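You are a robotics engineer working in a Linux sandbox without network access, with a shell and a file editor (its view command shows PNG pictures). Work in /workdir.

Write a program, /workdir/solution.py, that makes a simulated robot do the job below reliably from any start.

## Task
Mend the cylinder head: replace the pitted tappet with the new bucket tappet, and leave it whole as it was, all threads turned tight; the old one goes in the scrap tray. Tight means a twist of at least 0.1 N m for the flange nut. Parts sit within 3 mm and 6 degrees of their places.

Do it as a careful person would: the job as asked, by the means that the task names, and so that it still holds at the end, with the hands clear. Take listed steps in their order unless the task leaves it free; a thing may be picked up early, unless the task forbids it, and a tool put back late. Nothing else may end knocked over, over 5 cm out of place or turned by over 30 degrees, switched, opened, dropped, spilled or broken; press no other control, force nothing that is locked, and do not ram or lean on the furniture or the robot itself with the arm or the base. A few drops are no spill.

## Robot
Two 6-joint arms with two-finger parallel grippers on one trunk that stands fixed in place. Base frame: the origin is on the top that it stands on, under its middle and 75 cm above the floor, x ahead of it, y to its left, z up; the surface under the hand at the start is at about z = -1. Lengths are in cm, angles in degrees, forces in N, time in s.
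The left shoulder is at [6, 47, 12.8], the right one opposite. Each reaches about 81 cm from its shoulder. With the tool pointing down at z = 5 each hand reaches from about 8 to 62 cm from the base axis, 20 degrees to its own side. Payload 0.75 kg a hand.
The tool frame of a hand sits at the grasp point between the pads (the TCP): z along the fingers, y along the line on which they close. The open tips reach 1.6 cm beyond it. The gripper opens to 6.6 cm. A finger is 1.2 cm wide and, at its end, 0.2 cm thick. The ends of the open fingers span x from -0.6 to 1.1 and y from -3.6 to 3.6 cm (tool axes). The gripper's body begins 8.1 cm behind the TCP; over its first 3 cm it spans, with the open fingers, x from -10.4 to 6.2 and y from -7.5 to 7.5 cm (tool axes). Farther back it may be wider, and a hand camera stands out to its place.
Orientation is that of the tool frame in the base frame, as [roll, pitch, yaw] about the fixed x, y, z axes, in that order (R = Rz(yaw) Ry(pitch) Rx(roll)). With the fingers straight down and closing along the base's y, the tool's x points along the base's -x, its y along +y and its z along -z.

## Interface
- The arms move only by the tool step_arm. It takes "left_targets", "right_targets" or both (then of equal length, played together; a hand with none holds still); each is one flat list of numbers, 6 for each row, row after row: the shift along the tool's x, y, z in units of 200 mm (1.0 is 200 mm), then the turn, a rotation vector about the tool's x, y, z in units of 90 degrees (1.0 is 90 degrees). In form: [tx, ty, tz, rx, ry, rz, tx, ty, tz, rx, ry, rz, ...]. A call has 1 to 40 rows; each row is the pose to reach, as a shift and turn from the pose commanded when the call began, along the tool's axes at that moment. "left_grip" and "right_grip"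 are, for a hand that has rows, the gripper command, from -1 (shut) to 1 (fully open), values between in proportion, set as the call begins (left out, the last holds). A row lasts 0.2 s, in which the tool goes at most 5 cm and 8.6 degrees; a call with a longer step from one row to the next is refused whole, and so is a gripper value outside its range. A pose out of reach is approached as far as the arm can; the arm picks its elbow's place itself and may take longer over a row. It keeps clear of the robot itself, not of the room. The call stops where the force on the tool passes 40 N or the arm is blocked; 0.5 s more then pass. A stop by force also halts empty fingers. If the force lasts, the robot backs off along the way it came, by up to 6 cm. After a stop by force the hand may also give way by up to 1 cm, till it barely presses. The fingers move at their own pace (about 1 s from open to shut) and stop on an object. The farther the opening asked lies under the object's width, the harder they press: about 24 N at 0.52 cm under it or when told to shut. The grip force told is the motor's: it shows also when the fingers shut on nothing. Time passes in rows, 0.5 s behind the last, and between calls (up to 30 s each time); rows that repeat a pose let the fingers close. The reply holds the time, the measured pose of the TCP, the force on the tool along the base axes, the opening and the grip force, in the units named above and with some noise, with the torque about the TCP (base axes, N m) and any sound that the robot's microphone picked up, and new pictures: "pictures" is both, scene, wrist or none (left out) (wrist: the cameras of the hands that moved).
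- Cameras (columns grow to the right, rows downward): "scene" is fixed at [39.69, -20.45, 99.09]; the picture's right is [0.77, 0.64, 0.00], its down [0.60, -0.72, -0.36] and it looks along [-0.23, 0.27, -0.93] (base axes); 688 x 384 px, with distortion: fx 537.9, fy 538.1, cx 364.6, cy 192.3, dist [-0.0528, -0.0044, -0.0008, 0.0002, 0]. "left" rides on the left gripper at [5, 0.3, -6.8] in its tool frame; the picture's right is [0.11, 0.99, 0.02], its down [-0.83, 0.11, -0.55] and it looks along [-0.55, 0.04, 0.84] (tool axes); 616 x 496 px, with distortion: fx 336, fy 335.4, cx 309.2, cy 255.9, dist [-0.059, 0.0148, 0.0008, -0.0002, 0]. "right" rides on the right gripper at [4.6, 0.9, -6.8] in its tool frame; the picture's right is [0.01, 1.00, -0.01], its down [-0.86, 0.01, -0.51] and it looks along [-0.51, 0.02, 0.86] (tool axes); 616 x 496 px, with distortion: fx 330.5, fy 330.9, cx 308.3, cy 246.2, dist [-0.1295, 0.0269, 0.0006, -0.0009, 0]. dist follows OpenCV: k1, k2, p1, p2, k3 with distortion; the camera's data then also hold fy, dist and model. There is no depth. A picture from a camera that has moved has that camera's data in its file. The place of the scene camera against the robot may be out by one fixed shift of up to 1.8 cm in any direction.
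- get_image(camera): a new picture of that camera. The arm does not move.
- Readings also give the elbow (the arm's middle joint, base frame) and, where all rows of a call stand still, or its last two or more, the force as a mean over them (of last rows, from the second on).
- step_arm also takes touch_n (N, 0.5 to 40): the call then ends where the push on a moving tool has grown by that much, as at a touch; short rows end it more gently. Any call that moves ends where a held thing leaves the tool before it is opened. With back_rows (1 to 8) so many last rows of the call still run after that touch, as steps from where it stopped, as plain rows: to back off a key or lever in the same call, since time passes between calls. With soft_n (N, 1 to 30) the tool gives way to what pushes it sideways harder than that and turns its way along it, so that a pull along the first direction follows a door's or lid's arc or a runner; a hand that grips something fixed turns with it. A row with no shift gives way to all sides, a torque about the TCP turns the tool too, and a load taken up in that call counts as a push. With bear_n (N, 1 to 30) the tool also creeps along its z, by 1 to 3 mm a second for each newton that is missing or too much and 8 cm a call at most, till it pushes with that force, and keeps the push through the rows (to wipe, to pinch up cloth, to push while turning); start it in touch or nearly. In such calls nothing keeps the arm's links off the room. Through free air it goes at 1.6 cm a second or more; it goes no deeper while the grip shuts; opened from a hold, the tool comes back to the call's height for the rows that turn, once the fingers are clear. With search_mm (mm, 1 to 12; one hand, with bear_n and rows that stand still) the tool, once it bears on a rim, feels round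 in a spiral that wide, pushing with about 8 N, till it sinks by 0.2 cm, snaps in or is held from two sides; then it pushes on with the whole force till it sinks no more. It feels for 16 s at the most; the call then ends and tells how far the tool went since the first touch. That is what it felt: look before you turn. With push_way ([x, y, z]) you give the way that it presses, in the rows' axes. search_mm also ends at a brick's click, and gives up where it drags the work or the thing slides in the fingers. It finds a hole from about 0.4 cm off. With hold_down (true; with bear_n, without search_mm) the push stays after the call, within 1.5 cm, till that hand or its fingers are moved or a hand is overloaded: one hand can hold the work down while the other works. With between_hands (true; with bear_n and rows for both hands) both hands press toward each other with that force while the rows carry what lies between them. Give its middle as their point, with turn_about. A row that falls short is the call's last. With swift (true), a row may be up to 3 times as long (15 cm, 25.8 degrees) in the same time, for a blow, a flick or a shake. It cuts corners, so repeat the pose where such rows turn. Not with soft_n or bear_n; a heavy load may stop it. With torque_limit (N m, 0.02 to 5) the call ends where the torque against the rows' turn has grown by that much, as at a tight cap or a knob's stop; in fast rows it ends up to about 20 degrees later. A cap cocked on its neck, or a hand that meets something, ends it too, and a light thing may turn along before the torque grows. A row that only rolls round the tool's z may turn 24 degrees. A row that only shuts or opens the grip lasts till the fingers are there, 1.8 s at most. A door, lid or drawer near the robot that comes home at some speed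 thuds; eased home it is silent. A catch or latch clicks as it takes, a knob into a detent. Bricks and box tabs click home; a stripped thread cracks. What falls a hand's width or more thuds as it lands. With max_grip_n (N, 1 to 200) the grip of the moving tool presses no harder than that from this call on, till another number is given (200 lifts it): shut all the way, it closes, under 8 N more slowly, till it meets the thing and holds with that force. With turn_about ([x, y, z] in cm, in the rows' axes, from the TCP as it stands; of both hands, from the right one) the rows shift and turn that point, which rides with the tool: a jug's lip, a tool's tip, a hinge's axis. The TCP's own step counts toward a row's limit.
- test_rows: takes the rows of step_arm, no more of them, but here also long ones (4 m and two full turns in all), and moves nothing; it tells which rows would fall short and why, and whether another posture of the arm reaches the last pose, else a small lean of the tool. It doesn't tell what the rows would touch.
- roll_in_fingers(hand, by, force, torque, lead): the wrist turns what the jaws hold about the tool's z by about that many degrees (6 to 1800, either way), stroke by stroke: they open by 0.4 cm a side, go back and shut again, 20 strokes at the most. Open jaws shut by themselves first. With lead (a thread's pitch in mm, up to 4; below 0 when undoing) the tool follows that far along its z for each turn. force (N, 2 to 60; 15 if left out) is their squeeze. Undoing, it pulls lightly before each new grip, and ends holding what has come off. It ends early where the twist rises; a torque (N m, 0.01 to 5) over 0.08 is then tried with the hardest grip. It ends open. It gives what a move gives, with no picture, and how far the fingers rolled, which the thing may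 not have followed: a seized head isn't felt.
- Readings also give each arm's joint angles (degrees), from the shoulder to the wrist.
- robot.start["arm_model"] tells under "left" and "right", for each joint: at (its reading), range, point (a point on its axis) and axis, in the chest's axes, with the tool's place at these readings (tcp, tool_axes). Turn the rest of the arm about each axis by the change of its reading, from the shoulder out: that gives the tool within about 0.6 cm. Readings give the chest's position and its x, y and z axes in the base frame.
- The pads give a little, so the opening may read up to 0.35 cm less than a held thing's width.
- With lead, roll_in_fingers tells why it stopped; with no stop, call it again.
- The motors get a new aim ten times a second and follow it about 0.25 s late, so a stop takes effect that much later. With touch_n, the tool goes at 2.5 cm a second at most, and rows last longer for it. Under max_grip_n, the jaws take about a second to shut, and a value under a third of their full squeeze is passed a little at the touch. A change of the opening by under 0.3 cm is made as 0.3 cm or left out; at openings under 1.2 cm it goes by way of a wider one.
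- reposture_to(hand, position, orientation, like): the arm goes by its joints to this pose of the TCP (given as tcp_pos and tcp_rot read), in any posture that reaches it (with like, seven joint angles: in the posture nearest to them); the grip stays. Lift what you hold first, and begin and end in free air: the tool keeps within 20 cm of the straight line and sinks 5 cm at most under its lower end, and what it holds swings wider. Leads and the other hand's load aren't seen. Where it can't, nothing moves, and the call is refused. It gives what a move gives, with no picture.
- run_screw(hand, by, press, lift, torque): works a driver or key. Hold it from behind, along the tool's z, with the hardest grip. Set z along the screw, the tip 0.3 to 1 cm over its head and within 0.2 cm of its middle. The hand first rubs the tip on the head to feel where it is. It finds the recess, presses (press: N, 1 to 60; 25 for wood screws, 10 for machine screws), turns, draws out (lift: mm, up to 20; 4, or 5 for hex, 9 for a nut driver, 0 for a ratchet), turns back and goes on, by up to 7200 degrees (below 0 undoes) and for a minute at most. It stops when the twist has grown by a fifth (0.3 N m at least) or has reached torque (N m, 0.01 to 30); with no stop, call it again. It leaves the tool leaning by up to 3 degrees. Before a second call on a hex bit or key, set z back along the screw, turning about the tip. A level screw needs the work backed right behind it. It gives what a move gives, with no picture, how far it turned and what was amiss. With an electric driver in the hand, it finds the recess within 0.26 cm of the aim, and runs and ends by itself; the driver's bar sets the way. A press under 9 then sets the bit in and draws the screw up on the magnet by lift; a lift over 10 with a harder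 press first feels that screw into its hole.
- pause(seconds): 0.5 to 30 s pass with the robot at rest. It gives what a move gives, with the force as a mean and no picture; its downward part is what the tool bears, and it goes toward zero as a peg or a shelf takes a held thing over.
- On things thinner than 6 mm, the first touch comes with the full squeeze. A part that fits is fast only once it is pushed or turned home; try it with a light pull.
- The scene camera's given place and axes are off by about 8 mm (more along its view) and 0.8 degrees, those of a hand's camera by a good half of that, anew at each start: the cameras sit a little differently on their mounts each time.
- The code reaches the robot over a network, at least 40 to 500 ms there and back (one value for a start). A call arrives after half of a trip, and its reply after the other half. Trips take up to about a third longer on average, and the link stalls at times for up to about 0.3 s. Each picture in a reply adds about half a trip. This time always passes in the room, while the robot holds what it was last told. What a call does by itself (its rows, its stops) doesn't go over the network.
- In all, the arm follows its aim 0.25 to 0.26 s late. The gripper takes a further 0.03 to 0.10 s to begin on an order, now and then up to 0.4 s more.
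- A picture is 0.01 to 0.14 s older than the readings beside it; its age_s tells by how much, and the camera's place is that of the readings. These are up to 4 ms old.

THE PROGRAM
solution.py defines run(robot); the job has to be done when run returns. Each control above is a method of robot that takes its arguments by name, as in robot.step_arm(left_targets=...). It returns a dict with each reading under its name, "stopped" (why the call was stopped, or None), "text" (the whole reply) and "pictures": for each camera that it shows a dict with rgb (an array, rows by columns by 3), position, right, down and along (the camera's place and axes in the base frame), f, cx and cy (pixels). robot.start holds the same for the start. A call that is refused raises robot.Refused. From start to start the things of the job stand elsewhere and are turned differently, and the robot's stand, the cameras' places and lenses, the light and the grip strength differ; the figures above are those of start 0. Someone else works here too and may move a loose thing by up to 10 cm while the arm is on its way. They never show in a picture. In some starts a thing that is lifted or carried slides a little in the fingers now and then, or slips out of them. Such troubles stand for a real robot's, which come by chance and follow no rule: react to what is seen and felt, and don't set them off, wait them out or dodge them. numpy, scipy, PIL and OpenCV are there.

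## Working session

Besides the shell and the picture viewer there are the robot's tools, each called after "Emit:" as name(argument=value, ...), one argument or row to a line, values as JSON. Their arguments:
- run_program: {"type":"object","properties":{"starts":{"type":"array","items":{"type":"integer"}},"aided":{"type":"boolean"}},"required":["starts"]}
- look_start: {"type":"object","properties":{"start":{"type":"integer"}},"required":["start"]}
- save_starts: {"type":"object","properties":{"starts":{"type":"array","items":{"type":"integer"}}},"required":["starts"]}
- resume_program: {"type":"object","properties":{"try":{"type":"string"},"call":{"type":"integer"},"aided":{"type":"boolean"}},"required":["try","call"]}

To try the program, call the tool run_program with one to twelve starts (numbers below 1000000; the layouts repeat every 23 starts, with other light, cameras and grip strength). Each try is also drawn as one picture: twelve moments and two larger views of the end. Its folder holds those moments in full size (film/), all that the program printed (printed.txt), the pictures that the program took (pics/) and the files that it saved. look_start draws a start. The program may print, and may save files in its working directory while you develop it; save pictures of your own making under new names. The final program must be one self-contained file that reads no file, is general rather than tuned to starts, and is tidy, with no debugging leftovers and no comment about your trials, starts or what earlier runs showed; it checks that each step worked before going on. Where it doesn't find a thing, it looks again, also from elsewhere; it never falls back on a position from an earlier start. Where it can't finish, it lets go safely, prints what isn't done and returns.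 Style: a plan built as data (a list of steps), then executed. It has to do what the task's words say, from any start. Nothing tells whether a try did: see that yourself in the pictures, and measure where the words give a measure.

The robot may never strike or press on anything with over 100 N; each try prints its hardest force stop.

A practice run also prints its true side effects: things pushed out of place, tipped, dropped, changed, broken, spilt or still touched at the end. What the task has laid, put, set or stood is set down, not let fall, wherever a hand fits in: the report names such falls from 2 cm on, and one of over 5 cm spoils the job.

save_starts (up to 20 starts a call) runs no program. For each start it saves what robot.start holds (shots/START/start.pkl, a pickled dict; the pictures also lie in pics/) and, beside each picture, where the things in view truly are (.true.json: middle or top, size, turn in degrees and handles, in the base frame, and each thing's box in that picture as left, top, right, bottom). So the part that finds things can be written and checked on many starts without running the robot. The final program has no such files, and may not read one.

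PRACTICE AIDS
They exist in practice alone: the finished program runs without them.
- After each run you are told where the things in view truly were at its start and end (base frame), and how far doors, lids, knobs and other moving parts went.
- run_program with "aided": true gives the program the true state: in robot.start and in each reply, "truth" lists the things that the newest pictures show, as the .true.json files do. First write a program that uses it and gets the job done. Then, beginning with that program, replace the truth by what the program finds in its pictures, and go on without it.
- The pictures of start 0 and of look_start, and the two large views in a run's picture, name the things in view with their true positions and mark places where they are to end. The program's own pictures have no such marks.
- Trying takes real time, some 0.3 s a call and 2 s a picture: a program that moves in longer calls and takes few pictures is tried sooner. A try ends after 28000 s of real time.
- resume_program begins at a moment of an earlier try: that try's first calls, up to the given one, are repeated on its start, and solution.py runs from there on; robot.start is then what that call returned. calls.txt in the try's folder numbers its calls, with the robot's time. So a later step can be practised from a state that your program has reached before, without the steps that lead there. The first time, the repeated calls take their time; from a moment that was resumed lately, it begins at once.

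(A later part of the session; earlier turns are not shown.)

```bash
cd /workdir; cat src/70_hands.py
```

```text
# ---------------------------------------------------------------------------------------------------- handling

class Hands(Workplace):
    """Finding, taking, carrying and seating parts."""
    CLEAR_MATCH = 0.5
    STEEPEST_LEAN = 33

    def sight(self, view, part, near, reach):
        """The pose of a resting part if a view shows it near a pose, else None."""
        turns = {NUT: range(-24, 25, 12), TAPPET: [0]}.get(part.kind, range(-6, 7, 3))
        steps = np.arange(-reach, reach + 0.01, 0.15)
        pose = best_match(view, part.shape, [frame(near[:3, 3], turn("z", yaw) @ near[:3, :3]) for yaw in turns],
                          grid(steps, steps, [0]).reshape(-1, 3))
        rocking = [5, 0.5] if part.kind is SHAFT else [0.01, 0.01]
        pose, score = fit_shape(view, part.shape, pose, [1, 1, 0.05, *rocking, 10], turn("z", yaw_of(pose)))
        trace_part("  sight", self, view, part, pose, "score", score, "moved", pose[:3, 3] - near[:3, 3])
        return pose if score > self.CLEAR_MATCH else None

    def check_seated(self, view, part):
        """See whether a part is in its place, rests just over it or is not there."""
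        steps = np.arange(-0.3, 0.31, 0.15)
        shifts = grid(steps, steps, np.arange(0, part.kind.entry, 0.15)).reshape(-1, 3)
        turns = range(0, 60, 10) if part.kind is NUT else [0]
        pose = best_match(view, part.shape, [part.home @ frame(axes=turn("z", yaw)) for yaw in turns], shifts,
                          0.15 * norm(shifts * [1, 1, 0.2], axis=1))
        pose, score = fit_shape(view, part.shape, pose, [0.05, 0.05, 0.3, 2, 1, 2], self.head.axes)
        trace_part("  seated", self, view, part, pose, "score", score)
        if score < self.CLEAR_MATCH - 0.05:
            part.state = LOST
        elif part.kind is NUT or norm((pose - part.home)[:3, 3]) < 0.3 and askew(pose, part.home) < 6:
            part.pose, part.state = part.home, FITTED
        else:
            part.pose, part.state = pose, UNSEATED

    def candidates(self, views, part, middle, reach):
        """Where on the bench the views suggest that a part stands, best first."""
        steps = [np.arange(-limit, limit, 0.3) for limit in np.broadcast_to(reach, 2)]
        spots = grid(steps[0] + middle[0], steps[1] + middle[1], [self.head.bench])[:, :, 0]
        turns = {NUT: range(0, 60, 20), TAPPET: [0]}.get(part.kind, range(-90, 90, 6))
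        poses = [frame(part.height * UP, turn("z", yaw_of(part.pose) + yaw)) for yaw in turns]
        found = search(views, part.shape, poses, spots, self.bench.shown, 0.6 * (len(views) > 1))
        taken, poses = [other.position for other in self.parts.values() if other.state == LOOSE and other is not part], []
        for score, pose in found:
            if self.bench.openness(pose[None, :3, 3])[0] > 0.15 and all(norm(pose[:3, 3] - spot) > 1.5 for spot in taken):
                taken.append(pose[:3, 3])
                poses.append(pose)
                trace("  candidate", part.name, score, pose[:3, 3]) if len(poses) < 4 else None
        return poses

    def confirm(self, part, poses):
        """Take a closer look at likely poses until one proves to be the part."""
        for pose in poses:
            arm = self.nearest_arm(pose[:3, 3])
            view = self.look_at(arm, pose[:3, 3], 15) or self.look_at(arm, pose[:3, 3], 24)
            pose = view and self.sight(view, part, pose, 1.5)
            if pose is not None:
                part.pose, part.state = pose, LOOSE
                return True
        return False

    def find(self, part):
        """Search around the place where a part was last known to be."""
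        if part.home is not None and norm((part.pose - part.home)[:2, 3]) < 2:
            view = self.look_at(self.nearest_arm(part.position), part.home[:3, 3], 15)
            if view:
                self.check_seated(view, part)
        middle = np.r_[part.position[:2], self.head.bench + 1]
        for point in middle + np.r_[np.zeros((1, 3)), 11 * circle(5), 24 * circle(8)]:
            if part.state == LOST and self.bench.openness(point[None])[0] > 0.25:
                view = self.look_at(self.nearest_arm(point), point, 27)
                if view:
                    self.confirm(part, self.candidates([view], part, point, 18)[:2])
        if part.state == LOST:
            raise Trouble(f"the {part.name} was not found")

    def check_hold(self, arm):
        """See how the part lies in the fingers now."""
        part, view = arm.load, self.look(arm)
        view.covered = np.zeros_like(view.covered)
        last, axes = view.tool @ arm.in_hand, view.tool[:3, :3]
        pad = view.tool @ frame([0.3, 0, TIP - 0.5])
        slides = grid(np.arange(-0.9, 0.91, 0.15), [0], np.arange(-0.6, 1.21, 0.15)).reshape(-1, 3)
        pose, score = fit_shape(view, part.shape, last, [0.1, 0.05, 0.05, 1, 1.5, 1], axes)
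        for tilts in np.array_split(np.arange(-30, 31, 2 if part.kind is SHAFT else 6), 3):
            slid = best_match(view, part.shape, [pad @ frame(axes=turn("y", tilt)) @ inv(pad) @ last for tilt in tilts],
                              slides @ axes.T, 0.002 * np.abs(tilts)[:, None] + 0.08 * norm(slides, axis=1))
            slid, rival = fit_shape(view, part.shape, slid, [0.2, 0.05, 0.1, 1, 3, 1], axes)
            if rival - 0.06 > score:
                pose, score = slid, rival - 0.06
        trace_part("  hold", self, view, part, pose, "score", score, "slid", axes.T @ (pose - last)[:3, 3], np.degrees(axes.T @ rotation_vector(pose[:3, :3] @ last[:3, :3].T)))
        if score > self.CLEAR_MATCH - 0.08:
            arm.in_hand = inv(view.tool) @ pose
        part.pose = view.tool @ arm.in_hand

    def holder(self, part):
        return next((arm for arm in self.arms if arm.load is part), None)

    def close_on(self, arm, part):
        arm.stay(grip=0, look=True)
        self.look(arm)
        if abs(arm.opening + 0.1 - part.kind.width * part.size) > 0.3:
            trace("  opening", arm.opening)
            self.let_go(arm, part)
            raise Trouble(f"the fingers did not close on the {part.name}")
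        self.note_load(arm, part)

    def note_load(self, arm, part):
        """The pads have drawn the part to the middle and square to them."""
        in_hand = inv(arm.pose) @ part.pose
        normal = in_hand[:3, :3] @ unit(in_hand[1, :3] * {CAP: [0, 1, 0], SHAFT: [0, 1, 1]}.get(part.kind, FLAT))
        arm.in_hand = frame(in_hand[:3, 3] * [1, 0, 1], rotation(np.cross(normal, [0, 1, 0])) @ in_hand[:3, :3])
        if part.kind is NUT:
            arm.in_hand = arm.in_hand @ frame(axes=turn("z", wrap(yaw_of(inv(arm.in_hand)), 60)))
        arm.load, arm.held_width, part.state = part, arm.opening, HELD
        self.check_hold(arm)

    def let_go(self, arm, part):
        """Open the fingers, ease the push and rise."""
        arm.load = None
        arm.move(arm.pose, grip=max(part.kind.opening, arm.opening + 0.6))
        arm.move(shifted(arm.pose, 3.5 * UP), 1.0, look=True)
        return self.look(arm)

    def fitting_costs(self, arm, part):
        """The holds with which a part can be taken from its place or put there, their leans and their costs."""
        holds, leans = part.holds(part.kind.lean)
        return holds, leans, 0.01 * np.abs(leans) + self.costs(arm, part.home @ holds, part.kind.opening, spare=part)

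    def take_out(self, part, preferred):
        """Grip a part in its place on the head and lift it clear."""
        choices = {arm: self.fitting_costs(arm, part) for arm in self.arms}
        arm = min(self.arms, key=lambda arm: choices[arm][2].min() + 0.3 * (arm is not preferred))
        holds, _, costs = choices[arm]
        goal = part.pose @ holds[costs.argmin()]
        trace(" take_out", part.name, arm.side, "cost", costs.min(), "yaw", yaw_of(goal), "lean", between(goal[:3, 2], -UP))
        above = shifted(goal, (part.kind.depth + part.kind.block[3] + 0.7) * UP)
        self.travel(arm, shifted(above, max(0, self.head.at(0, 0, 8.2)[2] - above[2, 3]) * UP), part.kind.opening, True)
        self.look(arm)
        if arm.position[2] > above[2, 3] + 1.5:
            arm.settle(frame([*goal[:2, 3], arm.position[2]], goal[:3, :3]), 0.2, 1.0)
            arm.move(above, 1.0, look=True)
            self.look(arm)
        arm.settle(above, 0.12, 0.3)
        arm.move(goal, 0.4)
        arm.settle(goal, 0.15, 0.2, 2)
        self.close_on(arm, part)
        arm.move(shifted(arm.pose, (part.kind.entry + 1.2) * UP), 0.3, look=True)
        self.check_hold(arm)

    def pick(self, arm, part, hold):
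        """Pick a part off the bench; False if it turns out to lie otherwise than was thought."""
        for height, reach in ((4.0, 1.5), (part.kind.depth + part.kind.block[3] / 2 + 0.8, 0.45)):
            before = part.pose
            self.travel(arm, shifted(part.pose @ hold, height * UP), part.kind.opening, True)
            pose = self.sight(self.look(arm), part, part.pose, reach)
            if pose is None:
                part.state = LOST
                raise Trouble(f"the {part.name} is no longer where it was")
            part.pose = pose
            if askew(pose, before) > 15 and not part.round:
                return False
        goal = part.pose @ hold
        arm.settle(shifted(goal, height * UP), 0.1, 0.3)
        arm.move(goal, 0.4)
        arm.settle(goal, 0.12, 0.17, 3)
        self.close_on(arm, part)
        arm.move(shifted(arm.pose, 2 * UP), 0.7)
        return True

    def fetch(self, part, holds, extras, limit):
        """Pick up a loose part in the easiest way, given each arm's extra costs; None if no way is easy enough."""
        for _ in range(3):
            cost, index, arm = min(((*self.cheapest(arm, part.pose @ holds, part.kind.opening, extra, spare=part), arm)
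                                    for arm, extra in extras.items()), key=lambda choice: choice[0])
            trace(" fetch", part.name, arm.side, "cost", cost, "yaw", yaw_of(part.pose @ holds[index]), "lean", between(holds[index][:3, 2], -UP))
            if cost > limit:
                return None
            if self.pick(arm, part, holds[index]):
                return arm
        raise Trouble(f"the {part.name} does not stay as it was seen")

    def take_anyhow(self, part, preferred):
        holds, leans = part.holds(self.STEEPEST_LEAN)
        extras = {arm: 0.008 * np.abs(leans) + 0.3 * (arm is not preferred) for arm in self.arms}
        arm = self.holder(part) or self.fetch(part, holds, extras, 2.5)
        if arm is None:
            raise Trouble(f"the {part.name} lies out of reach")
        return arm

    def room_for(self, part, poses):
        """How much bare bench is left round a part in each pose, and how far it is from the edge or something large."""
        centres, radius = part.footprint()
        points = np.einsum("nij,kj->nki", poses[:, :3, :3], centres) + poses[:, None, :3, 3] - part.height * UP
        room, edge = self.bench.room(points)
        for other in self.parts.values():
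            if other.state == LOOSE:
                room = np.minimum(room, other.distance(points))
        return room.min(axis=1) - radius, edge.min(axis=1)

    def free_place(self, arm, taker):
        """A pose for the held part on bare bench, where the given arm can take it again."""
        part = arm.load
        spots = self.bench.cells[::2, ::2][self.bench.bare[::2, ::2]] + part.height * UP
        turns = np.arange(-180, 180, 15 if part.kind is SHAFT else 30)
        axes = [turn("z", yaw_of(part.pose) + angle) for angle in turns]
        poses = np.array([frame(spot, each) for spot in spots for each in axes])
        room, edge = self.room_for(part, poses)
        spots = poses[:, :3, 3]
        extra = (0.06 * np.maximum(0, 3.5 - room) ** 2 + 0.025 * np.maximum(0, 10 - edge) + 9 * (room < 0.8)
                 + 0.004 * norm((spots - self.head.position) * FLAT, axis=1)
                 + 0.0003 * np.resize(np.abs(turns), len(poses)))
        if taker is arm:
            extra += 0.015 * np.maximum(0, 14 - np.abs(spots[:, 1]))
        else:
            extra += taker.chain.strain(np.array([frame(spot, down(bearing(spot - taker.base), -part.kind.lean / 2))
                                                  for spot in spots[::len(axes)]])).repeat(len(axes))
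        cost, index = self.cheapest(arm, poses @ inv(arm.in_hand), part.kind.opening, extra)
        trace(" free_place", part.name, poses[index][:3, 3], yaw_of(poses[index]), "room", room[index], "cost", cost)
        if cost > 9:
            raise Trouble(f"there is no room for the {part.name} on the bench")
        return poses[index]

    def press(self, arm, goal, pace=0.25, look=False):
        """Push down a little beyond a pose; tells how far above it the tool stays."""
        arm.move(shifted(goal, -0.45 * UP), pace, pressing=True, look=look)
        trace("  press", arm.position - goal[:3, 3], arm.reading("contact_force"), arm.reply["stopped"])
        return arm.position[2] - goal[2, 3]

    def set_down(self, arm, pose):
        """Lower the held part until it stands, and let go; tells whether it is then seen there."""
        part = arm.load
        goal = pose @ inv(arm.in_hand)
        self.travel(arm, shifted(goal, UP))
        for lower in (0, 0.45, 0.9):
            if self.press(arm, shifted(goal, -lower * UP)) > -0.22:
                break
        part.pose, part.state = frame(part.position, turn("z", yaw_of(part.pose))), LOST
        pose = self.sight(self.let_go(arm, part), part, part.pose, 0.9)
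        if pose is not None:
            part.pose, part.state = pose, LOOSE
        return pose is not None

    def park(self, arm, taker):
        """Stand the held part on a free place, after a look that the place is still free."""
        part = arm.load
        for _ in range(5):
            pose, in_hand = self.free_place(arm, taker), arm.in_hand
            self.travel(arm, shifted(pose @ inv(in_hand), 6 * UP), look=True)
            self.check_hold(arm)
            self.bench.revise(self.look_past(arm))
            if self.room_for(part, pose[None])[0][0] > 0.5 and askew(in_hand, arm.in_hand) < 6:
                break
        if not self.set_down(arm, pose):
            raise Trouble(f"the {part.name} does not stand where it was put")

    def fitting_pose(self, arm):
        """The pose in which the held part is best put in its place, and its cost; a round part goes in at any turn."""
        part = arm.load
        turns = range(0, 360, 15) if part.round else [0]
        poses = np.array([part.home @ frame(axes=turn("z", angle)) for angle in turns])
        cost, index = self.cheapest(arm, poses @ inv(arm.in_hand), part.kind.opening)
        return poses[index], cost

    def holds_well(self, arm):
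        kind = arm.load.kind
        return (between(arm.in_hand[2, :3], -UP) < kind.lean + 8 and abs(arm.in_hand[0, 3] - kind.aside) < 0.4 + kind.aside
                and self.fitting_pose(arm)[1] < 1.7)

    def take_for_fitting(self, part, arms):
        """Get a part into a hand as it must be held to go in its place, by way of a better place if need be."""
        taker, extras = self.nearest_arm(part.home[:3, 3]), {}
        if self.holder(part) in arms and self.holds_well(self.holder(part)):
            return self.holder(part)
        for arm in arms:
            holds, leans, costs = self.fitting_costs(arm, part)
            extras[arm] = np.array([costs[leans == lean].min() for lean in leans]) if part.round else costs
        for limit in (0.8, 1.3, 1.7):
            arm = not self.holder(part) and self.fetch(part, holds, extras, limit)
            if arm:
                return arm
            self.park(self.take_anyhow(part, taker), taker)
        raise Trouble(f"the {part.name} cannot be gripped for fitting")

    def hover(self, arm, pose, within, aside=np.zeros(3)):
        """Bring the held part to just above its pose on the head; aside keeps it off a neighbour on its way down."""
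        part = arm.load
        low = shifted(pose, (part.kind.entry * part.size + 0.5) * UP)
        high = shifted(pose, (self.head.at(0, 0, STUD_TOP + 1.5)[2] + part.height - pose[2, 3]) * UP + aside)
        if norm((part.pose - pose)[:2, 3]) > 0.7 or askew(part.pose, pose) > 6:
            self.travel(arm, high @ inv(arm.in_hand), look=True)
            self.check_hold(arm)
            if not self.holds_well(arm):
                raise Trouble(f"the {part.name} has turned in the fingers")
            arm.settle(high @ inv(arm.in_hand), 0.2, 0.6)
        arm.move(shifted(low, aside / 2) @ inv(arm.in_hand), 0.8, look=True)
        self.check_hold(arm)
        arm.settle(low @ inv(arm.in_hand), within, 0.25, 8)
        trace("  hover", part.name, (part.pose - low)[:3, 3], askew(part.pose, low))

    def seat(self, arm, aside):
        """Lower the held part into its place, feeling for the way in where it does not go by itself."""
        part, pose = arm.load, self.fitting_pose(arm)[0]
        entry = part.kind.entry * part.size
        for attempt in range(5):
            self.hover(arm, pose, 0.06, aside * (attempt == 0))
            goal = pose @ inv(arm.in_hand)
            if self.press(arm, shifted(goal, (entry - 0.6) * UP), 0.2) > 0.05:
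                arm.stay(2, bear_n=6, search_mm=3)
                trace("  searched", arm.position - goal[:3, 3], arm.reply["stopped"])
                if arm.position[2] - goal[2, 3] > entry - 0.55:
                    continue
            for height in np.arange(0, entry - 0.6, 0.8)[::-1]:
                if height < arm.position[2] - goal[2, 3] and self.press(arm, shifted(goal, height * UP)) > 0.25:
                    break
            self.check_hold(arm)
            if part.position[2] - pose[2, 3] < 0.35:
                part.state = LOST
                self.check_seated(self.let_go(arm, part), part)
                return
        arm.move(shifted(arm.pose, (entry + 1) * UP), 0.5)
        self.park(arm, arm)
```

```bash
cd /workdir; cat src/80_steps.py; cat dev/harness.py dev/build.sh dev/sum.sh dev/tr.sh dev/raw.sh dev/ed.py dev/show.py dev/data.py
```

```text
# ---------------------------------------------------------------------------------------------------- the nuts

PITCH, FREE_RISE = 0.125, 0.73
TIGHT = 0.13


class NutTurner:
    """A hand that turns one nut on its stud, stroke by stroke; way is 1 to undo it and -1 to do it up."""
    LONG, SHORT = 120, 60

    def __init__(self, hands, nut, way):
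        self.hands, self.nut, self.way = hands, nut, way
        self.arm = hands.nearest_arm(nut.home[:3, 3])
        self.rise = self.top = FREE_RISE * nut.size
        self.yaw = self.stroke_start(hands.head.yaw + 90)

    def stroke_start(self, flats):
        """The tool's yaw on the nut's flats from which a stroke stays clear of the wrist's limit and of the mast."""
        middle = -10 * self.arm.sign - self.way * self.LONG / 2
        return middle + wrap(flats - middle, 60)

    def on_nut(self, above=0.0):
        rise = np.clip(self.rise, 0, self.top)
        return frame(self.nut.home[:3, 3] + (rise + above + TIP - NUT.depth) * UP, down(self.yaw))

    def gauge(self):
        """See how high the nut sits on its stud and how it is turned."""
        nut, view = self.nut, self.hands.look(self.arm)
        pose = best_match(view, nut.shape, [nut.home @ frame(axes=turn("z", yaw)) for yaw in range(0, 60, 10)],
                          np.arange(-0.1, 1.1, 0.1)[:, None] * UP)
        pose, score = fit_shape(view, nut.shape, pose, [0.02, 0.02, 0.5, 0.5, 0.5, 10])
        trace_part("  gauge", self.hands, view, nut, pose, "score", score)
        if score < Hands.CLEAR_MATCH - 0.05:
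            nut.state = LOST
            raise Trouble(f"the {nut.name} is not seen on its stud")
        nut.pose = frame([*nut.home[:2, 3], pose[2, 3]], turn("z", yaw_of(pose)))
        return pose[2, 3] - nut.home[2, 3]

    def engage(self):
        """Bring the open fingers down beside the nut's flats."""
        self.hands.travel(self.arm, self.on_nut(2.0), NUT.opening, True)
        self.rise = float(np.clip(self.gauge(), 0, self.top))
        self.yaw = self.stroke_start(yaw_of(self.nut.pose))
        self.arm.settle(self.on_nut(1.4), 0.12, 0.3)
        self.arm.move(self.on_nut(), 0.4)

    def stroke(self, firm, gauged=False):
        """Go back to the flats, grip and turn; tells whether the twist ended it.

        A firm stroke is short and slow, with the nut in the middle of the pads, which lies beside the tool's axis.
        """
        arm, degrees = self.arm, self.way * (self.SHORT if firm else self.LONG)
        if abs(self.yaw - arm.yaw) > 3 or arm.opening < 2:
            arm.spin(self.yaw - arm.yaw, grip=NUT.opening, look=gauged)
        if gauged:
            seen = self.gauge()
            self.rise = seen if abs(seen - self.rise) > 0.22 else self.rise
        goal = shifted(self.on_nut(), -0.25 * firm * down(self.yaw + degrees / 3)[:, 0])
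        arm.settle(goal, 0.12 if firm else 0.22, 0.18, 4)
        self.rise += PITCH * degrees / 360
        options = {"torque_limit": TIGHT} if self.way < 0 else {}
        reply = arm.spin(degrees, (self.on_nut() - goal)[2, 3], 6 if firm else 23.9, grip=0, **options)
        trace("  stroke", firm, arm.position - goal[:3, 3], "rise", self.rise, "turned", arm.yaw - self.yaw, "open", arm.opening, "T", arm.reading("torque")[2], (reply["stopped"] or "")[25:60])
        if arm.opening < 0.7 * NUT.width:
            self.hands.let_go(arm, self.nut)
            raise Trouble(f"the fingers came off the {self.nut.name}")
        if reply["stopped"]:
            self.yaw = self.stroke_start(arm.yaw)
        return "torque grew" in (reply["stopped"] or "")

    def comes_off(self):
        """Pull lightly, and lift the nut clear if it follows."""
        arm, nut, held = self.arm, self.nut, self.arm.pose
        arm.move(shifted(held, 0.8 * UP), 0.3, pressing=True)
        trace("  lift test", arm.position[2] - held[2, 3], self.rise)
        if arm.position[2] - held[2, 3] < 0.52:
            arm.move(held)
            return False
        arm.move(shifted(held, 1.7 * UP), 0.3, look=True)
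        if arm.position[2] - held[2, 3] < 1.2 or arm.opening < 0.7 * NUT.width:
            self.hands.let_go(arm, nut)
            raise Trouble(f"the {nut.name} stayed on its stud")
        nut.pose = arm.pose @ inv(held) @ frame(nut.home[:3, 3] + self.top * UP, turn("z", yaw_of(held)))
        self.hands.note_load(arm, nut)
        return True

    def undo(self):
        self.engage()
        for count in range(28):
            self.stroke(firm=count == 0, gauged=count % 7 == 6)
            if self.rise > self.top + 0.04 and self.comes_off():
                return
        self.hands.let_go(self.arm, self.nut)
        raise Trouble(f"the {self.nut.name} does not come off")

    def start(self):
        """Set the held nut on its stud and turn it into the thread."""
        arm, nut = self.arm, self.nut
        pose = nut.home @ frame(axes=turn("z", self.yaw - yaw_of(nut.home @ inv(arm.in_hand))))
        self.hands.hover(arm, pose, 0.08)
        self.hands.press(arm, shifted(pose @ inv(arm.in_hand), (self.top + 0.25) * UP), 0.15)
        arm.load, nut.state = None, FITTED
        self.rise -= PITCH * self.LONG / 360
        arm.spin(-self.LONG, self.rise - self.top, 12)

    def do_up(self):
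        """Turn the nut until the twist rises; gives the number of strokes that this took."""
        for count in range(40):
            if self.stroke(firm=self.rise < 0.09, gauged=count % 6 == 5) and self.rise < 0.25:
                break
        self.hands.let_go(self.arm, self.nut)
        if self.gauge() > 0.22 or count == 39:
            raise Trouble(f"the {self.nut.name} does not go down onto its cap")
        return count + 1


# ---------------------------------------------------------------------------------------------------- the repair

NUTS = [f"nut {number}" for number in (1, 2, 3, 4)]
CAPS = ["first bearing cap", "second bearing cap"]


class Repair(Hands):
    """The steps of the repair. Each can be tried again from wherever it broke off."""

    def __init__(self, robot):
        super().__init__(robot)
        self.tray = None

    def add_part(self, name, kind, *place):
        self.parts[name] = Part(name, kind, self.head.size, frame(self.head.at(*place), self.head.axes))
        return self.parts[name]

    def flange_seen(self, head):
        flange = Shape(head.size).prism(1.86 * circle(24)[:, ::-1] - [15.77, 0, 0], [1.25, 0, 0], 0.3)
        pose, steps = frame(head.at(0, 0, AXIS_HEIGHT), head.axes), [-0.2, 0, 0.2]
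        return sum(edge_scores(view, view.edge_maps(2), flange, pose, grid(steps, steps, [0]).reshape(-1, 3)).max() ** 2
                   for view in self.views)

    def survey(self):
        self.views, self.calibration = [], None
        for arm in self.arms:
            self.calibrate(arm)
        self.head = max((Head(self.head.position, self.head.yaw - half, self.head.size) for half in (0, 180)),
                        key=self.flange_seen)
        self.bench = Bench(self.head, self.views)
        self.tray = self.bench.find_tray(self.views)
        for name, place in zip(NUTS, product(BEARINGS, (-STUD_SPAN, STUD_SPAN))):
            self.add_part(name, NUT, *place, NUT_TOP)
        for name, bearing_x in zip(CAPS, BEARINGS):
            self.add_part(name, CAP, bearing_x, 0, CAP_TOP)
        self.add_part("camshaft", SHAFT, 0, 0, AXIS_HEIGHT)
        trace_survey(self)

    def find_spare(self, name):
        if name not in self.parts:
            new = self.add_part(name, TAPPET, 0, 0, TAPPET_TOP)
            new.home, new.state = None, LOST
            self.confirm(new, self.candidates(self.views, new, [15, 0], [35, 48])[:4])
        self.locate(name)

    def locate(self, name):
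        part = self.parts[name]
        if part.state == LOST:
            self.find(part)
        return part

    def take_off(self, name):
        part = self.locate(name)
        arm = self.nearest_arm(part.home[:3, 3])
        if part.state == FITTED and part.kind is NUT:
            NutTurner(self, part, 1).undo()
        elif part.state in (FITTED, UNSEATED):
            self.take_out(part, arm)
        if part.state == HELD:
            self.park(self.holder(part), arm)

    def spot_pitted(self, name):
        """The pitted tappet is the one with a rusty top."""
        rust, looks = np.zeros(len(SEATS)), 0
        for along in (-4, 4, 0, -8, 8):
            view = self.look_at(self.nearest_arm(self.head.position), self.head.at(along, 0, TAPPET_TOP), 20)
            if view is None:
                continue
            pixels = view.project(self.head.at(np.array([1.15 * circle(16) + [seat, 0, TAPPET_TOP] for seat in SEATS])))
            warmth = view.sample(pixels, np.ascontiguousarray(self.bench.tints(view).real)) * view.shows(pixels)
            rust, looks = np.maximum(rust, np.percentile(warmth, 60, axis=1)), looks + 1
            trace("  rust", rust)
            if looks > 1 and rust.max() > np.sort(rust)[-2] + 0.12:
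                self.add_part(name, TAPPET, SEATS[rust.argmax()], 0, TAPPET_TOP)
                return
        raise Trouble("no tappet looks pitted")

    def look_for_tray(self, arms):
        """Find the tray where it last was, or around that place; False if these arms see it nowhere."""
        middle = self.head.at(0, 0, -DECK_HEIGHT) if self.tray is None else self.tray
        for point in middle + np.r_[np.zeros((1, 3)), 11 * circle(5), 24 * circle(8)]:
            view = self.look_at(min(arms, key=lambda arm: norm(arm.base - point)), point, 25)
            seen = view and self.bench.find_tray([view])
            trace("  tray", point, seen)
            if seen is not None:
                self.tray = seen
                return True
        return False

    def tray_pose(self, arm):
        """The pose in which the held part is best stood in the tray; None if that is out of the arm's reach."""
        poses = np.array([frame(self.tray + arm.load.height * UP + shift, turn("z", yaw))
                          for shift in np.r_[np.zeros((1, 3)), circle(6)] for yaw in range(0, 360, 15)])
        extra = 0.1 * norm((poses[:, :3, 3] - self.tray) * FLAT, axis=1)
        cost, index = self.cheapest(arm, poses @ inv(arm.in_hand), TAPPET.opening, extra)
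        trace(" tray_pose", arm.side, self.tray, cost)
        return poses[index] if cost < (2.0 if arm is self.nearest_arm(self.tray) else 0.9) else None

    def scrap(self, name):
        old = self.locate(name)
        if self.tray is None and not self.look_for_tray([self.holder(old)] if old.state == HELD else self.arms):
            raise Trouble("the scrap tray was not found")
        if old.state in (FITTED, UNSEATED):
            self.take_out(old, self.nearest_arm(self.tray))
        for _ in range(6):
            before = self.tray
            arm = self.take_anyhow(old, self.nearest_arm(before))
            if self.tray_pose(arm) is None or not self.look_for_tray([arm]):
                self.park(arm, self.nearest_arm(before))
            elif norm(self.tray - before) < 2 and self.tray_pose(arm) is not None:
                self.check_hold(arm)
                self.set_down(arm, self.tray_pose(arm))
                old.state = LOOSE
                return
        raise Trouble(f"the {name} did not get into the tray")

    def put_back(self, name, aside=np.zeros(3)):
        part = self.locate(name)
        if part.state == UNSEATED:
            self.take_out(part, self.busy)
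        if part.state != FITTED:
            self.seat(self.take_for_fitting(part, self.arms), aside)
        if part.state != FITTED:
            raise Trouble(f"the {name} does not sit in its place")

    def fit_tappet(self, name, old_name):
        home = self.parts[name].home = self.parts[old_name].home
        gap = min((self.head.local(home[:3, 3])[0] - bearing_x for bearing_x in BEARINGS), key=abs)
        self.put_back(name, 0.3 * np.sign(gap) * self.head.axes[:, 0])

    def screw_on(self, name):
        nut = self.locate(name)
        turner = NutTurner(self, nut, -1)
        if nut.state == FITTED:
            turner.engage()
        else:
            self.take_for_fitting(nut, [turner.arm])
            turner.start()
        turner.do_up()

    def tighten(self, name):
        """A tight nut resists a fresh grip on its flats from the first stroke on."""
        turner = NutTurner(self, self.locate(name), -1)
        turner.engage()
        turner.rise = 0.0
        if turner.do_up() > 1:
            raise Trouble(f"the {name} still turns")

    def withdraw(self):
        if self.busy:
            self.travel(self.busy, self.home(self.busy), look=True)


@dataclass(frozen=True)
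class Step:
    title: str
    action: object
    names: tuple = ()

    def __str__(self):
        return self.title.format(*self.names)


def for_each(names, title, action):
    return [Step(title, action, (name,)) for name in names]


PLAN = [
    Step("look over the bench", Repair.survey),
    Step("find the {}", Repair.find_spare, ("new tappet",)),
    *for_each(NUTS + CAPS + ["camshaft"], "take the {} off and lay it aside", Repair.take_off),
    Step("find the {}", Repair.spot_pitted, ("pitted tappet",)),
    Step("put the {} in the scrap tray", Repair.scrap, ("pitted tappet",)),
    Step("fit the {} in place of the {}", Repair.fit_tappet, ("new tappet", "pitted tappet")),
    *for_each(["camshaft"] + CAPS, "put the {} back", Repair.put_back),
    *for_each(NUTS, "screw the {} on", Repair.screw_on),
    *for_each(NUTS, "turn the {} tight", Repair.tighten),
    Step("take the hands clear", Repair.withdraw),
]


def perform(repair, step, tries=5):
    for _ in range(tries):
        try:
            trace("STEP", step)
            return step.action(repair, *step.names)
        except Trouble as trouble:
            trace("TROUBLE", trouble)
            last = trouble
    raise last


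def run(robot):
    repair = Repair(robot)
    trace_job(repair)
    for index, step in enumerate(PLAN):
        try:
            perform(repair, step)
        except Trouble as trouble:
            print(f"Stopped: {trouble}. Not done: {'; '.join(map(str, PLAN[index:index + 1]))}.")
            return
    print("The head is mended.")

# ---- development harness
import pickle, os, time, sys, types, traceback
np.set_printoptions(precision=2, suppress=True, linewidth=200, legacy='1.25')
_CALLS=[0]; _LOG=[]
def trace(*a):
    with open('trace.txt','a') as f: print(f'[{_CALLS[0]}]',*[round(float(x),2) if isinstance(x,(float,np.floating)) else x for x in a],file=f)
class Counting:
    def __init__(s,robot): s.r=robot; s.start=robot.start; s.Refused=robot.Refused
    def __getattr__(s,name):
        f=getattr(s.r,name)
        def g(**k):
            try: r=f(**k)
            except s.r.Refused as e:
                trace('REFUSED',name,e); raise
            _CALLS[0]+=1
            h=k.get('hand') or ('left' if 'left_targets' in k else 'right')
            _LOG.append((_CALLS[0],name,k,{a:b for a,b in r.items() if a!='pictures'}))
            with open('raw.txt','a') as o:
                print(_CALLS[0],name,h,{a:(round(b,2) if isinstance(b,float) else b) for a,b in k.items() if 'targets' not in a},r.get('clock'),*[r.get(f'{h}_{n}') for n in('tcp_pos','tcp_rot','contact_force','torque','opening','grasp_force')],r.get('stopped'),
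                  [l for l in r['text'].split('\n') if not l.startswith(('left_','right_','clock','chest','left joints allow','right joints allow'))],file=o)
            return r
        return g
class _P(pickle.Pickler):
    def persistent_id(s,o):
        if isinstance(o,Counting): return 'robot'
        if isinstance(o,Kind): return 'g:'+[n for n in('NUT','CAP','TAPPET','SHAFT') if globals()[n] is o][0]
        if isinstance(o,types.FunctionType) and '<locals>' in o.__qualname__: return 'none'
        if isinstance(o,(type,types.FunctionType)) and globals().get(o.__name__) is o and o.__module__==View.__module__: return 'g:'+o.__name__
        if isinstance(o,np.ndarray) and o.dtype==np.float32 and o.size>100000 and o.ndim>=2 and o.min()>=0 and 20<o.max()<=255.1 and o.shape[2:] in((),(3,)): return ('im',cv2.imencode('.png',np.round(o).astype(np.uint8))[1].tobytes())
class _U(pickle.Unpickler):
    robot=None
    def persistent_load(s,k):
        if isinstance(k,tuple): return cv2.imdecode(np.frombuffer(k[1],np.uint8),-1).astype(np.float32)
        return s.robot if k=='robot' else None if k=='none' else globals()[k[2:]]
def save_state(job,name=None):
    with open(name or f'state_{_CALLS[0]}.pkl','wb') as f: _P(f).dump((job,_CALLS[0]))
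def load_state(path,robot=None):
    u=_U(open(path,'rb')); u.robot=robot; job,_CALLS[0]=u.load(); return job
def truth(reply,name,near=None):
    t=reply.get('truth') or []
    if isinstance(t,dict): t=t.get('things',[])
    t=[x for x in t if x['name']==name]
    if near is not None: t=sorted(t,key=lambda x:norm(np.array(x['centre'])-near))[:1]
    return [(x['centre'],x['yaw'],x.get('tilt')) for x in t]
def dump_log():
    pickle.dump(_LOG,open('log.pkl','wb'))

_VIEWS=[]; _JOB=[None]; _TRUE={}
_NAMES={'nut':'flange nut','fir':'cam bearing cap','sec':'cam bearing cap','cam':'camshaft','new':'bucket tappet','pit':'pitted tappet'}
def trace_job(job): _JOB[0]=job
def trace_view(v):
    a=v.arm; _VIEWS.append((_CALLS[0],a.side,v.pose,v.tool,v.opening,a.eye,a.load and a.load.name,a.in_hand,{n:(p.pose,p.state) for n,p in _JOB[0].parts.items()}))
def trace_survey(job):
    T={}
    for l in _LOG:
        for t in l[3].get('truth') or []:
            if 'centre' in t: T[t['name'],tuple(t['centre'])]=t
    h=job.head; trace('head',h.position,h.yaw,h.size,'tray',job.tray)
    taps=np.array([t['centre'] for t in T.values() if 'tappet' in t['name'] and t['centre'][2]>5])
    if len(taps):
        caps=np.array([t['centre'] for t in T.values() if 'cap' in t['name']]); nuts=np.array([t['centre'] for t in T.values() if 'nut' in t['name']])
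        P=np.r_[taps,caps,nuts]; L=h.local(P); M=np.array([[x,0] for x in SEATS+BEARINGS]+[[b,y] for b in BEARINGS for y in(-STUD_SPAN,STUD_SPAN)])
        m=M[norm(L[:,None,:2]-M,axis=2).argmin(1)]@[1,1j]; g,o=np.polyfit(m,P[:,:2]@[1,1j],1)
        z=np.mean([taps[:,2].mean()-(TAPPET_TOP-1.265)*h.size,caps[:,2].mean()-(CAP_TOP-.865)*h.size])
        _TRUE['T']=frame(h.position,h.axes)@inv(frame([o.real,o.imag,z],turn('z',np.degrees(np.angle(g)))))
        trace('true shaft yaw',[t['yaw'] for t in T.values() if t['name']=='camshaft'],'true size',abs(g))
    save_state(job,'survey.pkl')
def trace_part(tag,job,view,part,pose,*more):
    h=job.head; c=carry(pose,np.array([-1.585,0,.17])*part.size if part.kind is SHAFT else -part.height/2*UP); out=[]
    if h.covers(c) and part.home is not None: out=['home',h.axes.T@(pose-part.home)[:3,3]]
    else: out=['at',c]
    out+=['tilt',round(between(pose[:3,2],UP),1)]
    if 'T' in _TRUE:
        t=truth(view.arm.reply,_NAMES[part.name[:3]],carry(inv(_TRUE['T']),c))
        if t:
            e=view.tool[:3,:3].T@(c-carry(_TRUE['T'],t[0][0])); dy=wrap(yaw_of(pose)-t[0][1]-yaw_of(_TRUE['T'])-30*(part.kind is NUT),60 if part.kind is NUT else 360)
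            out+=['ERR',e,round(dy) if part.kind is not TAPPET else '','ttilt',t[0][2]]
    trace(tag,part.name,*out,*more)
_run=run
def run(robot):
    robot=Counting(robot)
    try: _run(robot)
    except Exception: trace('CRASH',traceback.format_exc()); print(traceback.format_exc()[-300:])
    finally:
        dump_log(); pickle.dump(_VIEWS,open('views.pkl','wb')); trace('END cpu',time.process_time())
#!/bin/sh
cd /workdir; cat src/*.py dev/harness.py > dev/lib.py; cat dev/lib.py "$@" > solution.py; python3 -m py_compile solution.py
#!/bin/sh
for d in $(ls -dv /workdir/runs/$1_start*); do echo "== $(basename $d) $(tail -1 $d/trace.txt)"; grep "TROUBLE\|SHORT\|CRASH\|searched\|REFUSED" $d/trace.txt | sed 's/  */ /g' | cut -c1-120 | uniq -f1 -c | sed 's/  */ /g'| head -${2:-8}; grep "passed its limit" $d/raw.txt | cut -d' ' -f1 | tr '\n' ' ' | sed 's/^\(.\)/ force stops at \1/;s/ $/\n/'; done
#!/bin/sh
# tr.sh run from to
grep -v " look \|  tray \[" /workdir/runs/$1/trace.txt | awk -F'[][]' -v a=$2 -v b=$3 '$2>=a && $2<=b' | sed 's/  */ /g; s/\[ /[/g' | cut -c1-${4:-185}
#!/bin/sh
awk -v a=$2 -v b=$3 '$1>=a && $1<=b' /workdir/runs/$1/raw.txt | sed "s/step_arm //; s/'pictures': 'wrist'/pic/; s/; the commanded pose is now the measured one//; s/'stops so far[^']*'//; s/None \[\]//" | cut -c1-${4:-220}
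def sub(f,a,b):
    s=open('/workdir/src/'+f).read(); assert s.count(a)==1,(f,a,s.count(a)); open('/workdir/src/'+f,'w').write(s.replace(a,b))
def cut(f,a,b,new):
    s=open('/workdir/src/'+f).read(); i=s.index(a); j=s.index(b,i) if b else len(s); open('/workdir/src/'+f,'w').write(s[:i]+new+s[j:])
# show.py run calls... : pictures with believed held part drawn
from data import *
d=sys.argv[1]; calls=[int(c) for c in sys.argv[2:]]; ims=[]; lab=[]
try: job,V=run_views(d,[pic_of(d,c)[1] for c in calls])
except Exception as e: print(e); V={}
for c in calls:
    f,c=pic_of(d,c)
    if c in V:
        v=V[c]; im=canvas(v,1)
        for n,(p,s) in v.parts.items():
            if s in(HELD,LOOSE):
                kind={'nut':NUT,'fir':CAP,'sec':CAP,'cam':SHAFT}.get(n[:3],TAPPET); sh=kind.form(job.head.size)
                dots(im,v,carry(p,sh.seen(p,v)[0]),(0,255,0) if s==HELD else (255,0,255),1,0.8)
    else: im=cv2.imread(f)
    ims.append(cv2.resize(im,None,fx=.75,fy=.75,interpolation=cv2.INTER_AREA) if len(calls)>4 else im); lab.append(c)
sheet(ims,'/workdir/view/a.png',2 if len(calls)<=4 else 3,lab)
from draw import *
import glob, json
def fixup(job):
    for v in job.views:
        if v.arm: v.covered=finger_mask(v,v.arm.eye)
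    return job
def load(k):
    d=glob.glob(f'/workdir/runs/01[78]_start{k}')[0]
    job=fixup(load_state(d+'/state.pkl')); T={}
    for n,name,kw,r in pickle.load(open(d+'/log.pkl','rb')):
        for t in r.get('truth') or []:
            T[(t['name'],tuple(t.get('centre') or t.get('top')))]=t
    return job,list(T.values())
def picture(path):
    j=json.load(open(path[:-4]+'.json')); j['rgb']=cv2.imread(path)[...,::-1]; return j
def old_views():
    d='/workdir/runs/015_start0'; job=fixup(load_state(d+'/state_275.pkl'))
    L=[l for l in pickle.load(open(d+'/log.pkl','rb')) if l[2].get('pictures')]
    out={}
    for l,f in zip(L,sorted(glob.glob(d+'/pics/*.png'))):
        side='left' if 'left' in f else 'right'; arm=job.arms[side=='left']
        arm.take(dict(l[3],pictures={side:picture(f)})); v=job.look(arm); v.truth=l[3]['truth']; out[int(f.split('/')[-1][:3])]=v
    return job,out
class Rec: pass
def run_views(d,calls=None):
    """job after survey, {call: view} with .truth,.load,.in_hand,.parts ; job.T maps truth to belief frame"""
    d='/workdir/runs/'+d; job=load_state(d+'/survey.pkl'); L=pickle.load(open(d+'/log.pkl','rb'))
    lib._LOG[:]=L[:lib._CALLS[0]]; t,s=lib.trace,lib.save_state; lib.trace=lib.save_state=lambda *a:None; lib.trace_survey(job); lib.trace,lib.save_state=t,s
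    job.T=lib._TRUE.get('T'); files=[f for f in sorted(glob.glob(d+'/pics/*.png'),key=lambda f:int(f.split('/')[-1].split('_')[0])) if not f.split('/')[-1].startswith('000')]
    F={l[0]:(f,l[3]) for l,f in zip([l for l in L if l[2].get('pictures')],files)}; out={}
    for c,side,pose,tool,op,eye,load,ih,parts in pickle.load(open(d+'/views.pkl','rb')):
        if calls is not None and not (calls(c,load,parts) if callable(calls) else c in calls): continue
        if c not in F: continue
        v=View(picture(F[c][0])); v.arm=job.arms[side=='left']; v.pose,v.tool,v.opening=pose,tool,op; v.covered=finger_mask(v,eye)
        v.truth,v.load,v.in_hand,v.parts,v.reply=F[c][1].get('truth'),load,ih,parts,F[c][1]; out[c]=v
    return job,out
def pic_of(d,call):
    d='/workdir/runs/'+d; files=[f for f in sorted(glob.glob(d+'/pics/*.png'),key=lambda f:int(f.split('/')[-1].split('_')[0])) if not f.split('/')[-1].startswith('000')]
    C=[int(l.split()[0]) for l in open(d+'/raw.txt') if "'pictures'" in l]
    k=max(i for i,c in enumerate(C) if c<=call); return files[k],C[k]
def layout(k):
    lib.Job=Repair; job,T=load(k); job.parts={}; job.busy=None
    for v in job.views: v.head=None
    for a in job.arms: a.load=None; a.base=a.chain.points[1]; a.sign=np.sign(a.base[1])
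    views=job.views; c,t=job.calibrate,lib.trace_survey
    job.calibrate=lambda arm:setattr(job,'views',views); lib.trace_survey=lambda j:None; job.survey(); lib.trace_survey=t
    return job,T
```

```bash
cd /workdir; dev/sum.sh 021 12; for k in 0 1 2 3 4 5 6 7 8 9 10 11; do echo "-- $k"; grep -A1 "hover nut" runs/021_start$k/trace.txt | grep -v "^--" | sed 's/  */ /g' | paste - - | cut -c1-170; done
```

```text
== 021_start0 [388] END cpu 518.94
 1 [54] TROUBLE the nut 1 is not seen on its stud
 1 [263] TROUBLE the first bearing cap slipped out of the fingers
 1 [321] searched [-0.03 -0.28 0.78] stopped in row 2 (left hand): it sank and bears again, or is held from two sides; the 
 1 [334] TROUBLE the camshaft slipped out of the fingers
 4 [349] TROUBLE the camshaft was not found
== 021_start1 [395] END cpu 79.01
 1 [249] TROUBLE the nut 4 stayed on its stud
 3 [342] TROUBLE the camshaft has turned in the fingers
 1 [380] SHORT [-0.04 -0.44 1.79] None
 2 [381] TROUBLE the camshaft has turned in the fingers
== 021_start2 [779] END cpu 70.39
 1 [275] TROUBLE the nut 4 stayed on its stud
 1 [368] searched [0.42 0.89 0.99] stopped in row 2 (right hand): it sank and bears again, or is held from two sides; the c
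 2 [534] TROUBLE the nut 2 is not seen on its stud
== 021_start3 [644] END cpu 86.78
 1 [332] TROUBLE the first bearing cap is no longer where it was
== 021_start4 [704] END cpu 79.64
 1 [311] searched [-0.07 -0.12 1.14] stopped in row 2 (right hand): it sank and bears again, or is held from two sides; the
 force stops at 78
== 021_start5 [433] END cpu 93.13
 1 [328] TROUBLE the second bearing cap is no longer where it was
 1 [367] TROUBLE the fingers came off the nut 1
 1 [368] TROUBLE the nut 1 is not seen on its stud
 2 [400] TROUBLE the nut 1 was not found
 1 [433] TROUBLE the nut 1 lies out of reach
== 021_start6 [731] END cpu 63.27
== 021_start7 [694] END cpu 61.22
 1 [306] TROUBLE the new tappet has turned in the fingers
 1 [573] TROUBLE the fingers came off the nut 3
== 021_start8 [602] END cpu 64.63
 1 [297] searched [ 0. -0.05 0.1 ] stopped in row 2 (left hand): it sank and bears again, or is held from two sides; the co
 1 [321] searched [ 0. -0.05 -0.23] None
 1 [498] TROUBLE the nut 3 is not seen on its stud
== 021_start9 [701] END cpu 67.88
 1 [283] searched [ 0.03 0.18 -0.17] stopped in row 2 (right hand): it sank and bears again, or is held from two sides; the
== 021_start10 [615] END cpu 76.58
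 1 [315] searched [ 0. 0.1 -0.15] None
== 021_start11 [686] END cpu 64.75
-- 0
-- 1
-- 2
[436] hover nut 1 [ 0.01 -0.01 -0.05] 0.45	[437] press [-0.01 -0.08 -0.1 ] [ 2.6 -10.6 16.1] None
[518] hover nut 2 [ 0.02 -0.01 -0.15] 0.38	[519] press [ 0.01 -0.04 -0.11] [ 3.4 -13.8 15.9] None
[602] hover nut 3 [ 0.02 -0.05 0.11] 0.4	[603] press [ 0.01 0.01 -0.14] [ 2.3 10.9 7.5] None
[677] hover nut 4 [-0.06 0.01 -0.07] 1.07	[678] press [-0.01 -0.07 -0.2 ] [ 3.6 14.3 6.3] None
-- 3
[377] hover nut 1 [ 0.04 -0.02 -0.18] 0.62	[378] press [ 0. -0.03 -0.05] [ 3.5 15.9 9.4] None
[445] hover nut 2 [ 0.01 0.01 -0.02] 0.22	[446] press [-0.02 0.02 -0.2 ] [ 4.1 15. 9.3] None
[500] hover nut 3 [-0.02 0.02 0.1 ] 0.53	[501] press [-0. -0.04 -0.2 ] [-0.2 7.8 10.8] None
[562] hover nut 4 [-0.02 0.05 0.06] 0.41	[563] press [-0.01 -0.05 -0.21] [ 1.9 9.4 10.5] None
-- 4
[390] hover nut 1 [ 0.04 -0.06 0.21] 0.17	[391] press [ 0.04 0.14 -0.1 ] [ 1.7 6.9 14.6] None
[464] hover nut 2 [-0.04 -0.05 -0.22] 0.65	[465] press [ 0.02 0.04 -0.08] [ 4.1 12.1 5.4] None
[539] hover nut 3 [ 0.01 0.02 -0.06] 0.51	[540] press [ 0.02 0.06 -0.22] [ 0.6 4.4 12. ] None
[609] hover nut 4 [-0.06 -0.03 -0.11] 0.52	[610] press [-0.01 0. -0.21] [0.2 4.4 9.6] None
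-- 5
[359] hover nut 1 [ 0.01 0.01 -0.02] 0.62	[360] press [ 0.1 -0.11 -0.07] [ 1.1 -11.6 15.7] None
-- 6
[387] hover nut 1 [-0.01 -0.05 0. ] 0.12	[388] press [-0.01 -0.02 -0.21] [ 0.5 7.8 12.2] None
[459] hover nut 2 [0.02 0.08 0.09] 0.41	[460] press [ 0.02 0. -0.16] [ 2.1 10.7 16.2] None
[548] hover nut 3 [0.04 0.06 0.03] 0.15	[549] press [-0.01 0.01 -0.17] [ 2.1 12.5 5.8] None
[627] hover nut 4 [0.01 0.05 0.16] 0.16	[628] press [ 0.03 0.01 -0.13] [ 2.1 3.7 15.4] None
-- 7
[392] hover nut 1 [-0.06 -0.03 0.08] 0.28	[393] press [ 0. 0.01 -0.25] [-1.2 -2.9 10.3] None
[454] hover nut 2 [-0.02 -0.04 0. ] 0.31	[455] press [-0.01 -0.02 -0.29] [ 1.1 4.8 15.3] None
[516] hover nut 3 [ 0.03 -0.03 -0.03] 1.05	[517] press [ 0.03 0.05 -0.27] [ 1.5 -11.4 14.9] None
[595] hover nut 4 [-0.05 -0.06 -0.19] 0.13	[596] press [ 0.13 -0.09 -0.09] [ 0.8 -4.4 6.5] None
-- 8
[369] hover nut 1 [ 0.02 -0.05 0.13] 0.13	[370] press [-0.01 0.02 -0.28] [ 2.9 5.6 17.1] None
[419] hover nut 2 [-0.05 -0.06 -0.05] 0.6	[420] press [ 0.03 0.02 -0.26] [ 1.8 8. 15.2] None
[471] hover nut 3 [-0.03 -0.01 -0.19] 0.22	[472] press [-0.03 0.07 -0.27] [ 4.4 -19. 8.4] None
[528] hover nut 4 [-0.01 -0.03 0.01] 0.14	[529] press [-0.02 0.04 -0.27] [ 2.9 -17.2 8.4] None
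-- 9
[352] hover nut 1 [ 0.01 0. -0.08] 0.86	[353] press [-0. 0.01 -0.09] [ 1.4 17.1 8.4] None
[435] hover nut 2 [0.04 0.05 0.14] 0.12	[436] press [-0.02 0.05 -0.11] [-1.3 -1.7 5.1] None
[517] hover nut 3 [-0.08 -0.02 -0.11] 0.46	[518] press [-0.02 -0.01 -0.16] [ 1.2 12.6 8.4] None
[589] hover nut 4 [ 0.01 0.05 -0.05] 0.16	[590] press [-0.03 0.01 -0.06] [ 2.8 9.2 16.4] None
-- 10
[345] hover nut 1 [-0.04 -0.06 0.04] 0.5	[346] press [-0.03 -0.11 -0.22] [-0.4 -2.3 10. ] None
[408] hover nut 2 [ 0.07 -0.04 0.01] 0.68	[409] press [ 0.03 0. -0.31] [ 2.8 11.9 13. ] None
[461] hover nut 3 [ 0.04 -0.02 -0.07] 0.65	[462] press [ 0.02 0.01 -0.28] [ 3. 5.4 16.7] None
[523] hover nut 4 [-0.01 -0.03 -0.05] 0.08	[524] press [ 0.05 0.06 -0.23] [0.4 2.2 6.5] None
-- 11
[365] hover nut 1 [-0.05 0.02 0.02] 0.22	[366] press [ 0.01 -0.02 -0.15] [ 3.8 10.4 8.4] None
[438] hover nut 2 [-0.03 -0.05 -0.01] 1.11	[439] press [-0.02 0. -0.25] [ 0. 5.8 14.5] None
[513] hover nut 3 [-0.03 0.03 0.07] 0.34	[514] press [ 0.01 0.03 -0.13] [0.7 4.4 9.3] None
[589] hover nut 4 [ 0. 0. -0.15] 0.71	[590] press [0.03 0.01 0.13] [ 1.4 -19.4 9.3] None
```

```bash
cd /workdir; dev/raw.sh 021_start4 72 82; dev/tr.sh 021_start4 70 84
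```

```text
72 right {} 212.3 [15.73, -2.63, 17.08] [-177.7, -1.7, -117.3] [-3.3, -16.5, -6.6] [0.4, -0.04, 0.05] 1.18 32.8 
73 right {pic} 214.3 [15.7, -2.61, 18.1] [-177.7, -1.8, -117.2] [-2.3, -18.5, -7.5] [0.37, -0.06, 0.06] 1.18 33.3 
74 right {pic} 219.0 [8.47, -25.78, 7.94] [-178.9, -2.8, -86.5] [0.4, 1.1, 7.3] [-0.4, -0.06, 0.08] 1.18 33.0 
75 right {} 221.2 [8.38, -26.01, 3.12] [-179.5, -2.5, -85.5] [-1.2, 2.2, 7.6] [-0.36, 0.03, -0.04] 1.18 33.5 
76 right {} 223.7 [8.5, -25.91, 1.89] [-179.6, -2.3, -85.5] [-1.4, 1.3, 20.8] [-0.46, -0.06, 0.0] 1.18 32.7 
77 right {} 225.5 [8.51, -25.81, 1.68] [-179.5, -1.6, -85.5] [-1.7, -4.0, 29.1] [-0.5, 0.0, -0.04] 1.18 33.2 
78 right {'right_grip': -0.24} 226.5 [8.03, -25.75, 1.69] [179.7, -1.4, -86.0] [-1.8, 2.2, -3.3] [-0.04, 0.0, -0.07] 2.17 0.0 stopped in row 2 (right hand): the force on the tool passed its limit at 48 N (the readings ar
79 right {pic} 228.6 [8.27, -25.71, 5.19] [-179.7, -1.6, -86.1] [0.8, -0.8, -10.4] [0.36, -0.02, -0.05] 1.64 0.0 
80 right {'right_grip': -0.24, pic} 238.6 [20.1, -2.52, 17.84] [-178.9, 3.3, 124.1] [-6.4, -16.2, -6.6] [0.36, -0.09, 0.04] 2.45 0.0 
81 right {} 240.1 [20.08, -2.56, 17.0] [-178.6, 3.2, 127.9] [1.6, 5.1, 7.6] [-0.37, 0.02, -0.05] 2.45 0.0 
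82 right {} 241.3 [19.87, -2.47, 16.96] [-178.6, 3.2, 128.2] [-2.1, -10.3, -1.4] [-0.03, -0.02, -0.02] 2.45 0.1 
[71] stroke False [-0.11 -0.09 0.05] rise 0.8 turned 120.3 open 1.18 T -0.04 
[72] lift test 0.76 0.8
[73] hold nut 1 home [-0.23 0.01 2.55] tilt 0.1 ERR [0.04 0.06 0.05] 1 ttilt 0 score 0.5 slid [-0.01 -0.01 -0.05] [0.22 0.02 1.01]
[73] free_place nut 1 [8. -25. 1.49] 92.11 room 3.73 cost 0.09
[73] route right [8. -25.14 8.35] 93.11 cost 0.02 top 18.48 14
[74] hold nut 1 at [7.86 -24.91 6.7 ] tilt 0.6 ERR [-0.02 -0.03 0.17] 1 ttilt 1 score 0.6 slid [0.01 0.01 -0.04] [0.3 0.44 0.17]
[76] press [0. 0.03 -0.23] [-1.4 1.3 20.8] None
[77] press [0.02 0.13 0.02] [-1.7 -4. 29.1] None
[79] sight nut 1 at [7.78 -24.83 0.55] tilt 0.0 ERR [-0.09 -0.07 0.32] -1 ttilt 0 score 0.8 moved [-0.24 0.03 0.1 ]
[79] STEP take the nut 2 off and lay it aside
[79] route right [19.34 -1.65 18.65] -55.65 cost 0.08 top 18.65 35
[80] gauge nut 2 home [0.02 -0.03 0.05] tilt 0.2 ERR [0.01 -0.01 0.05] 1 ttilt 0 score 0.77
```

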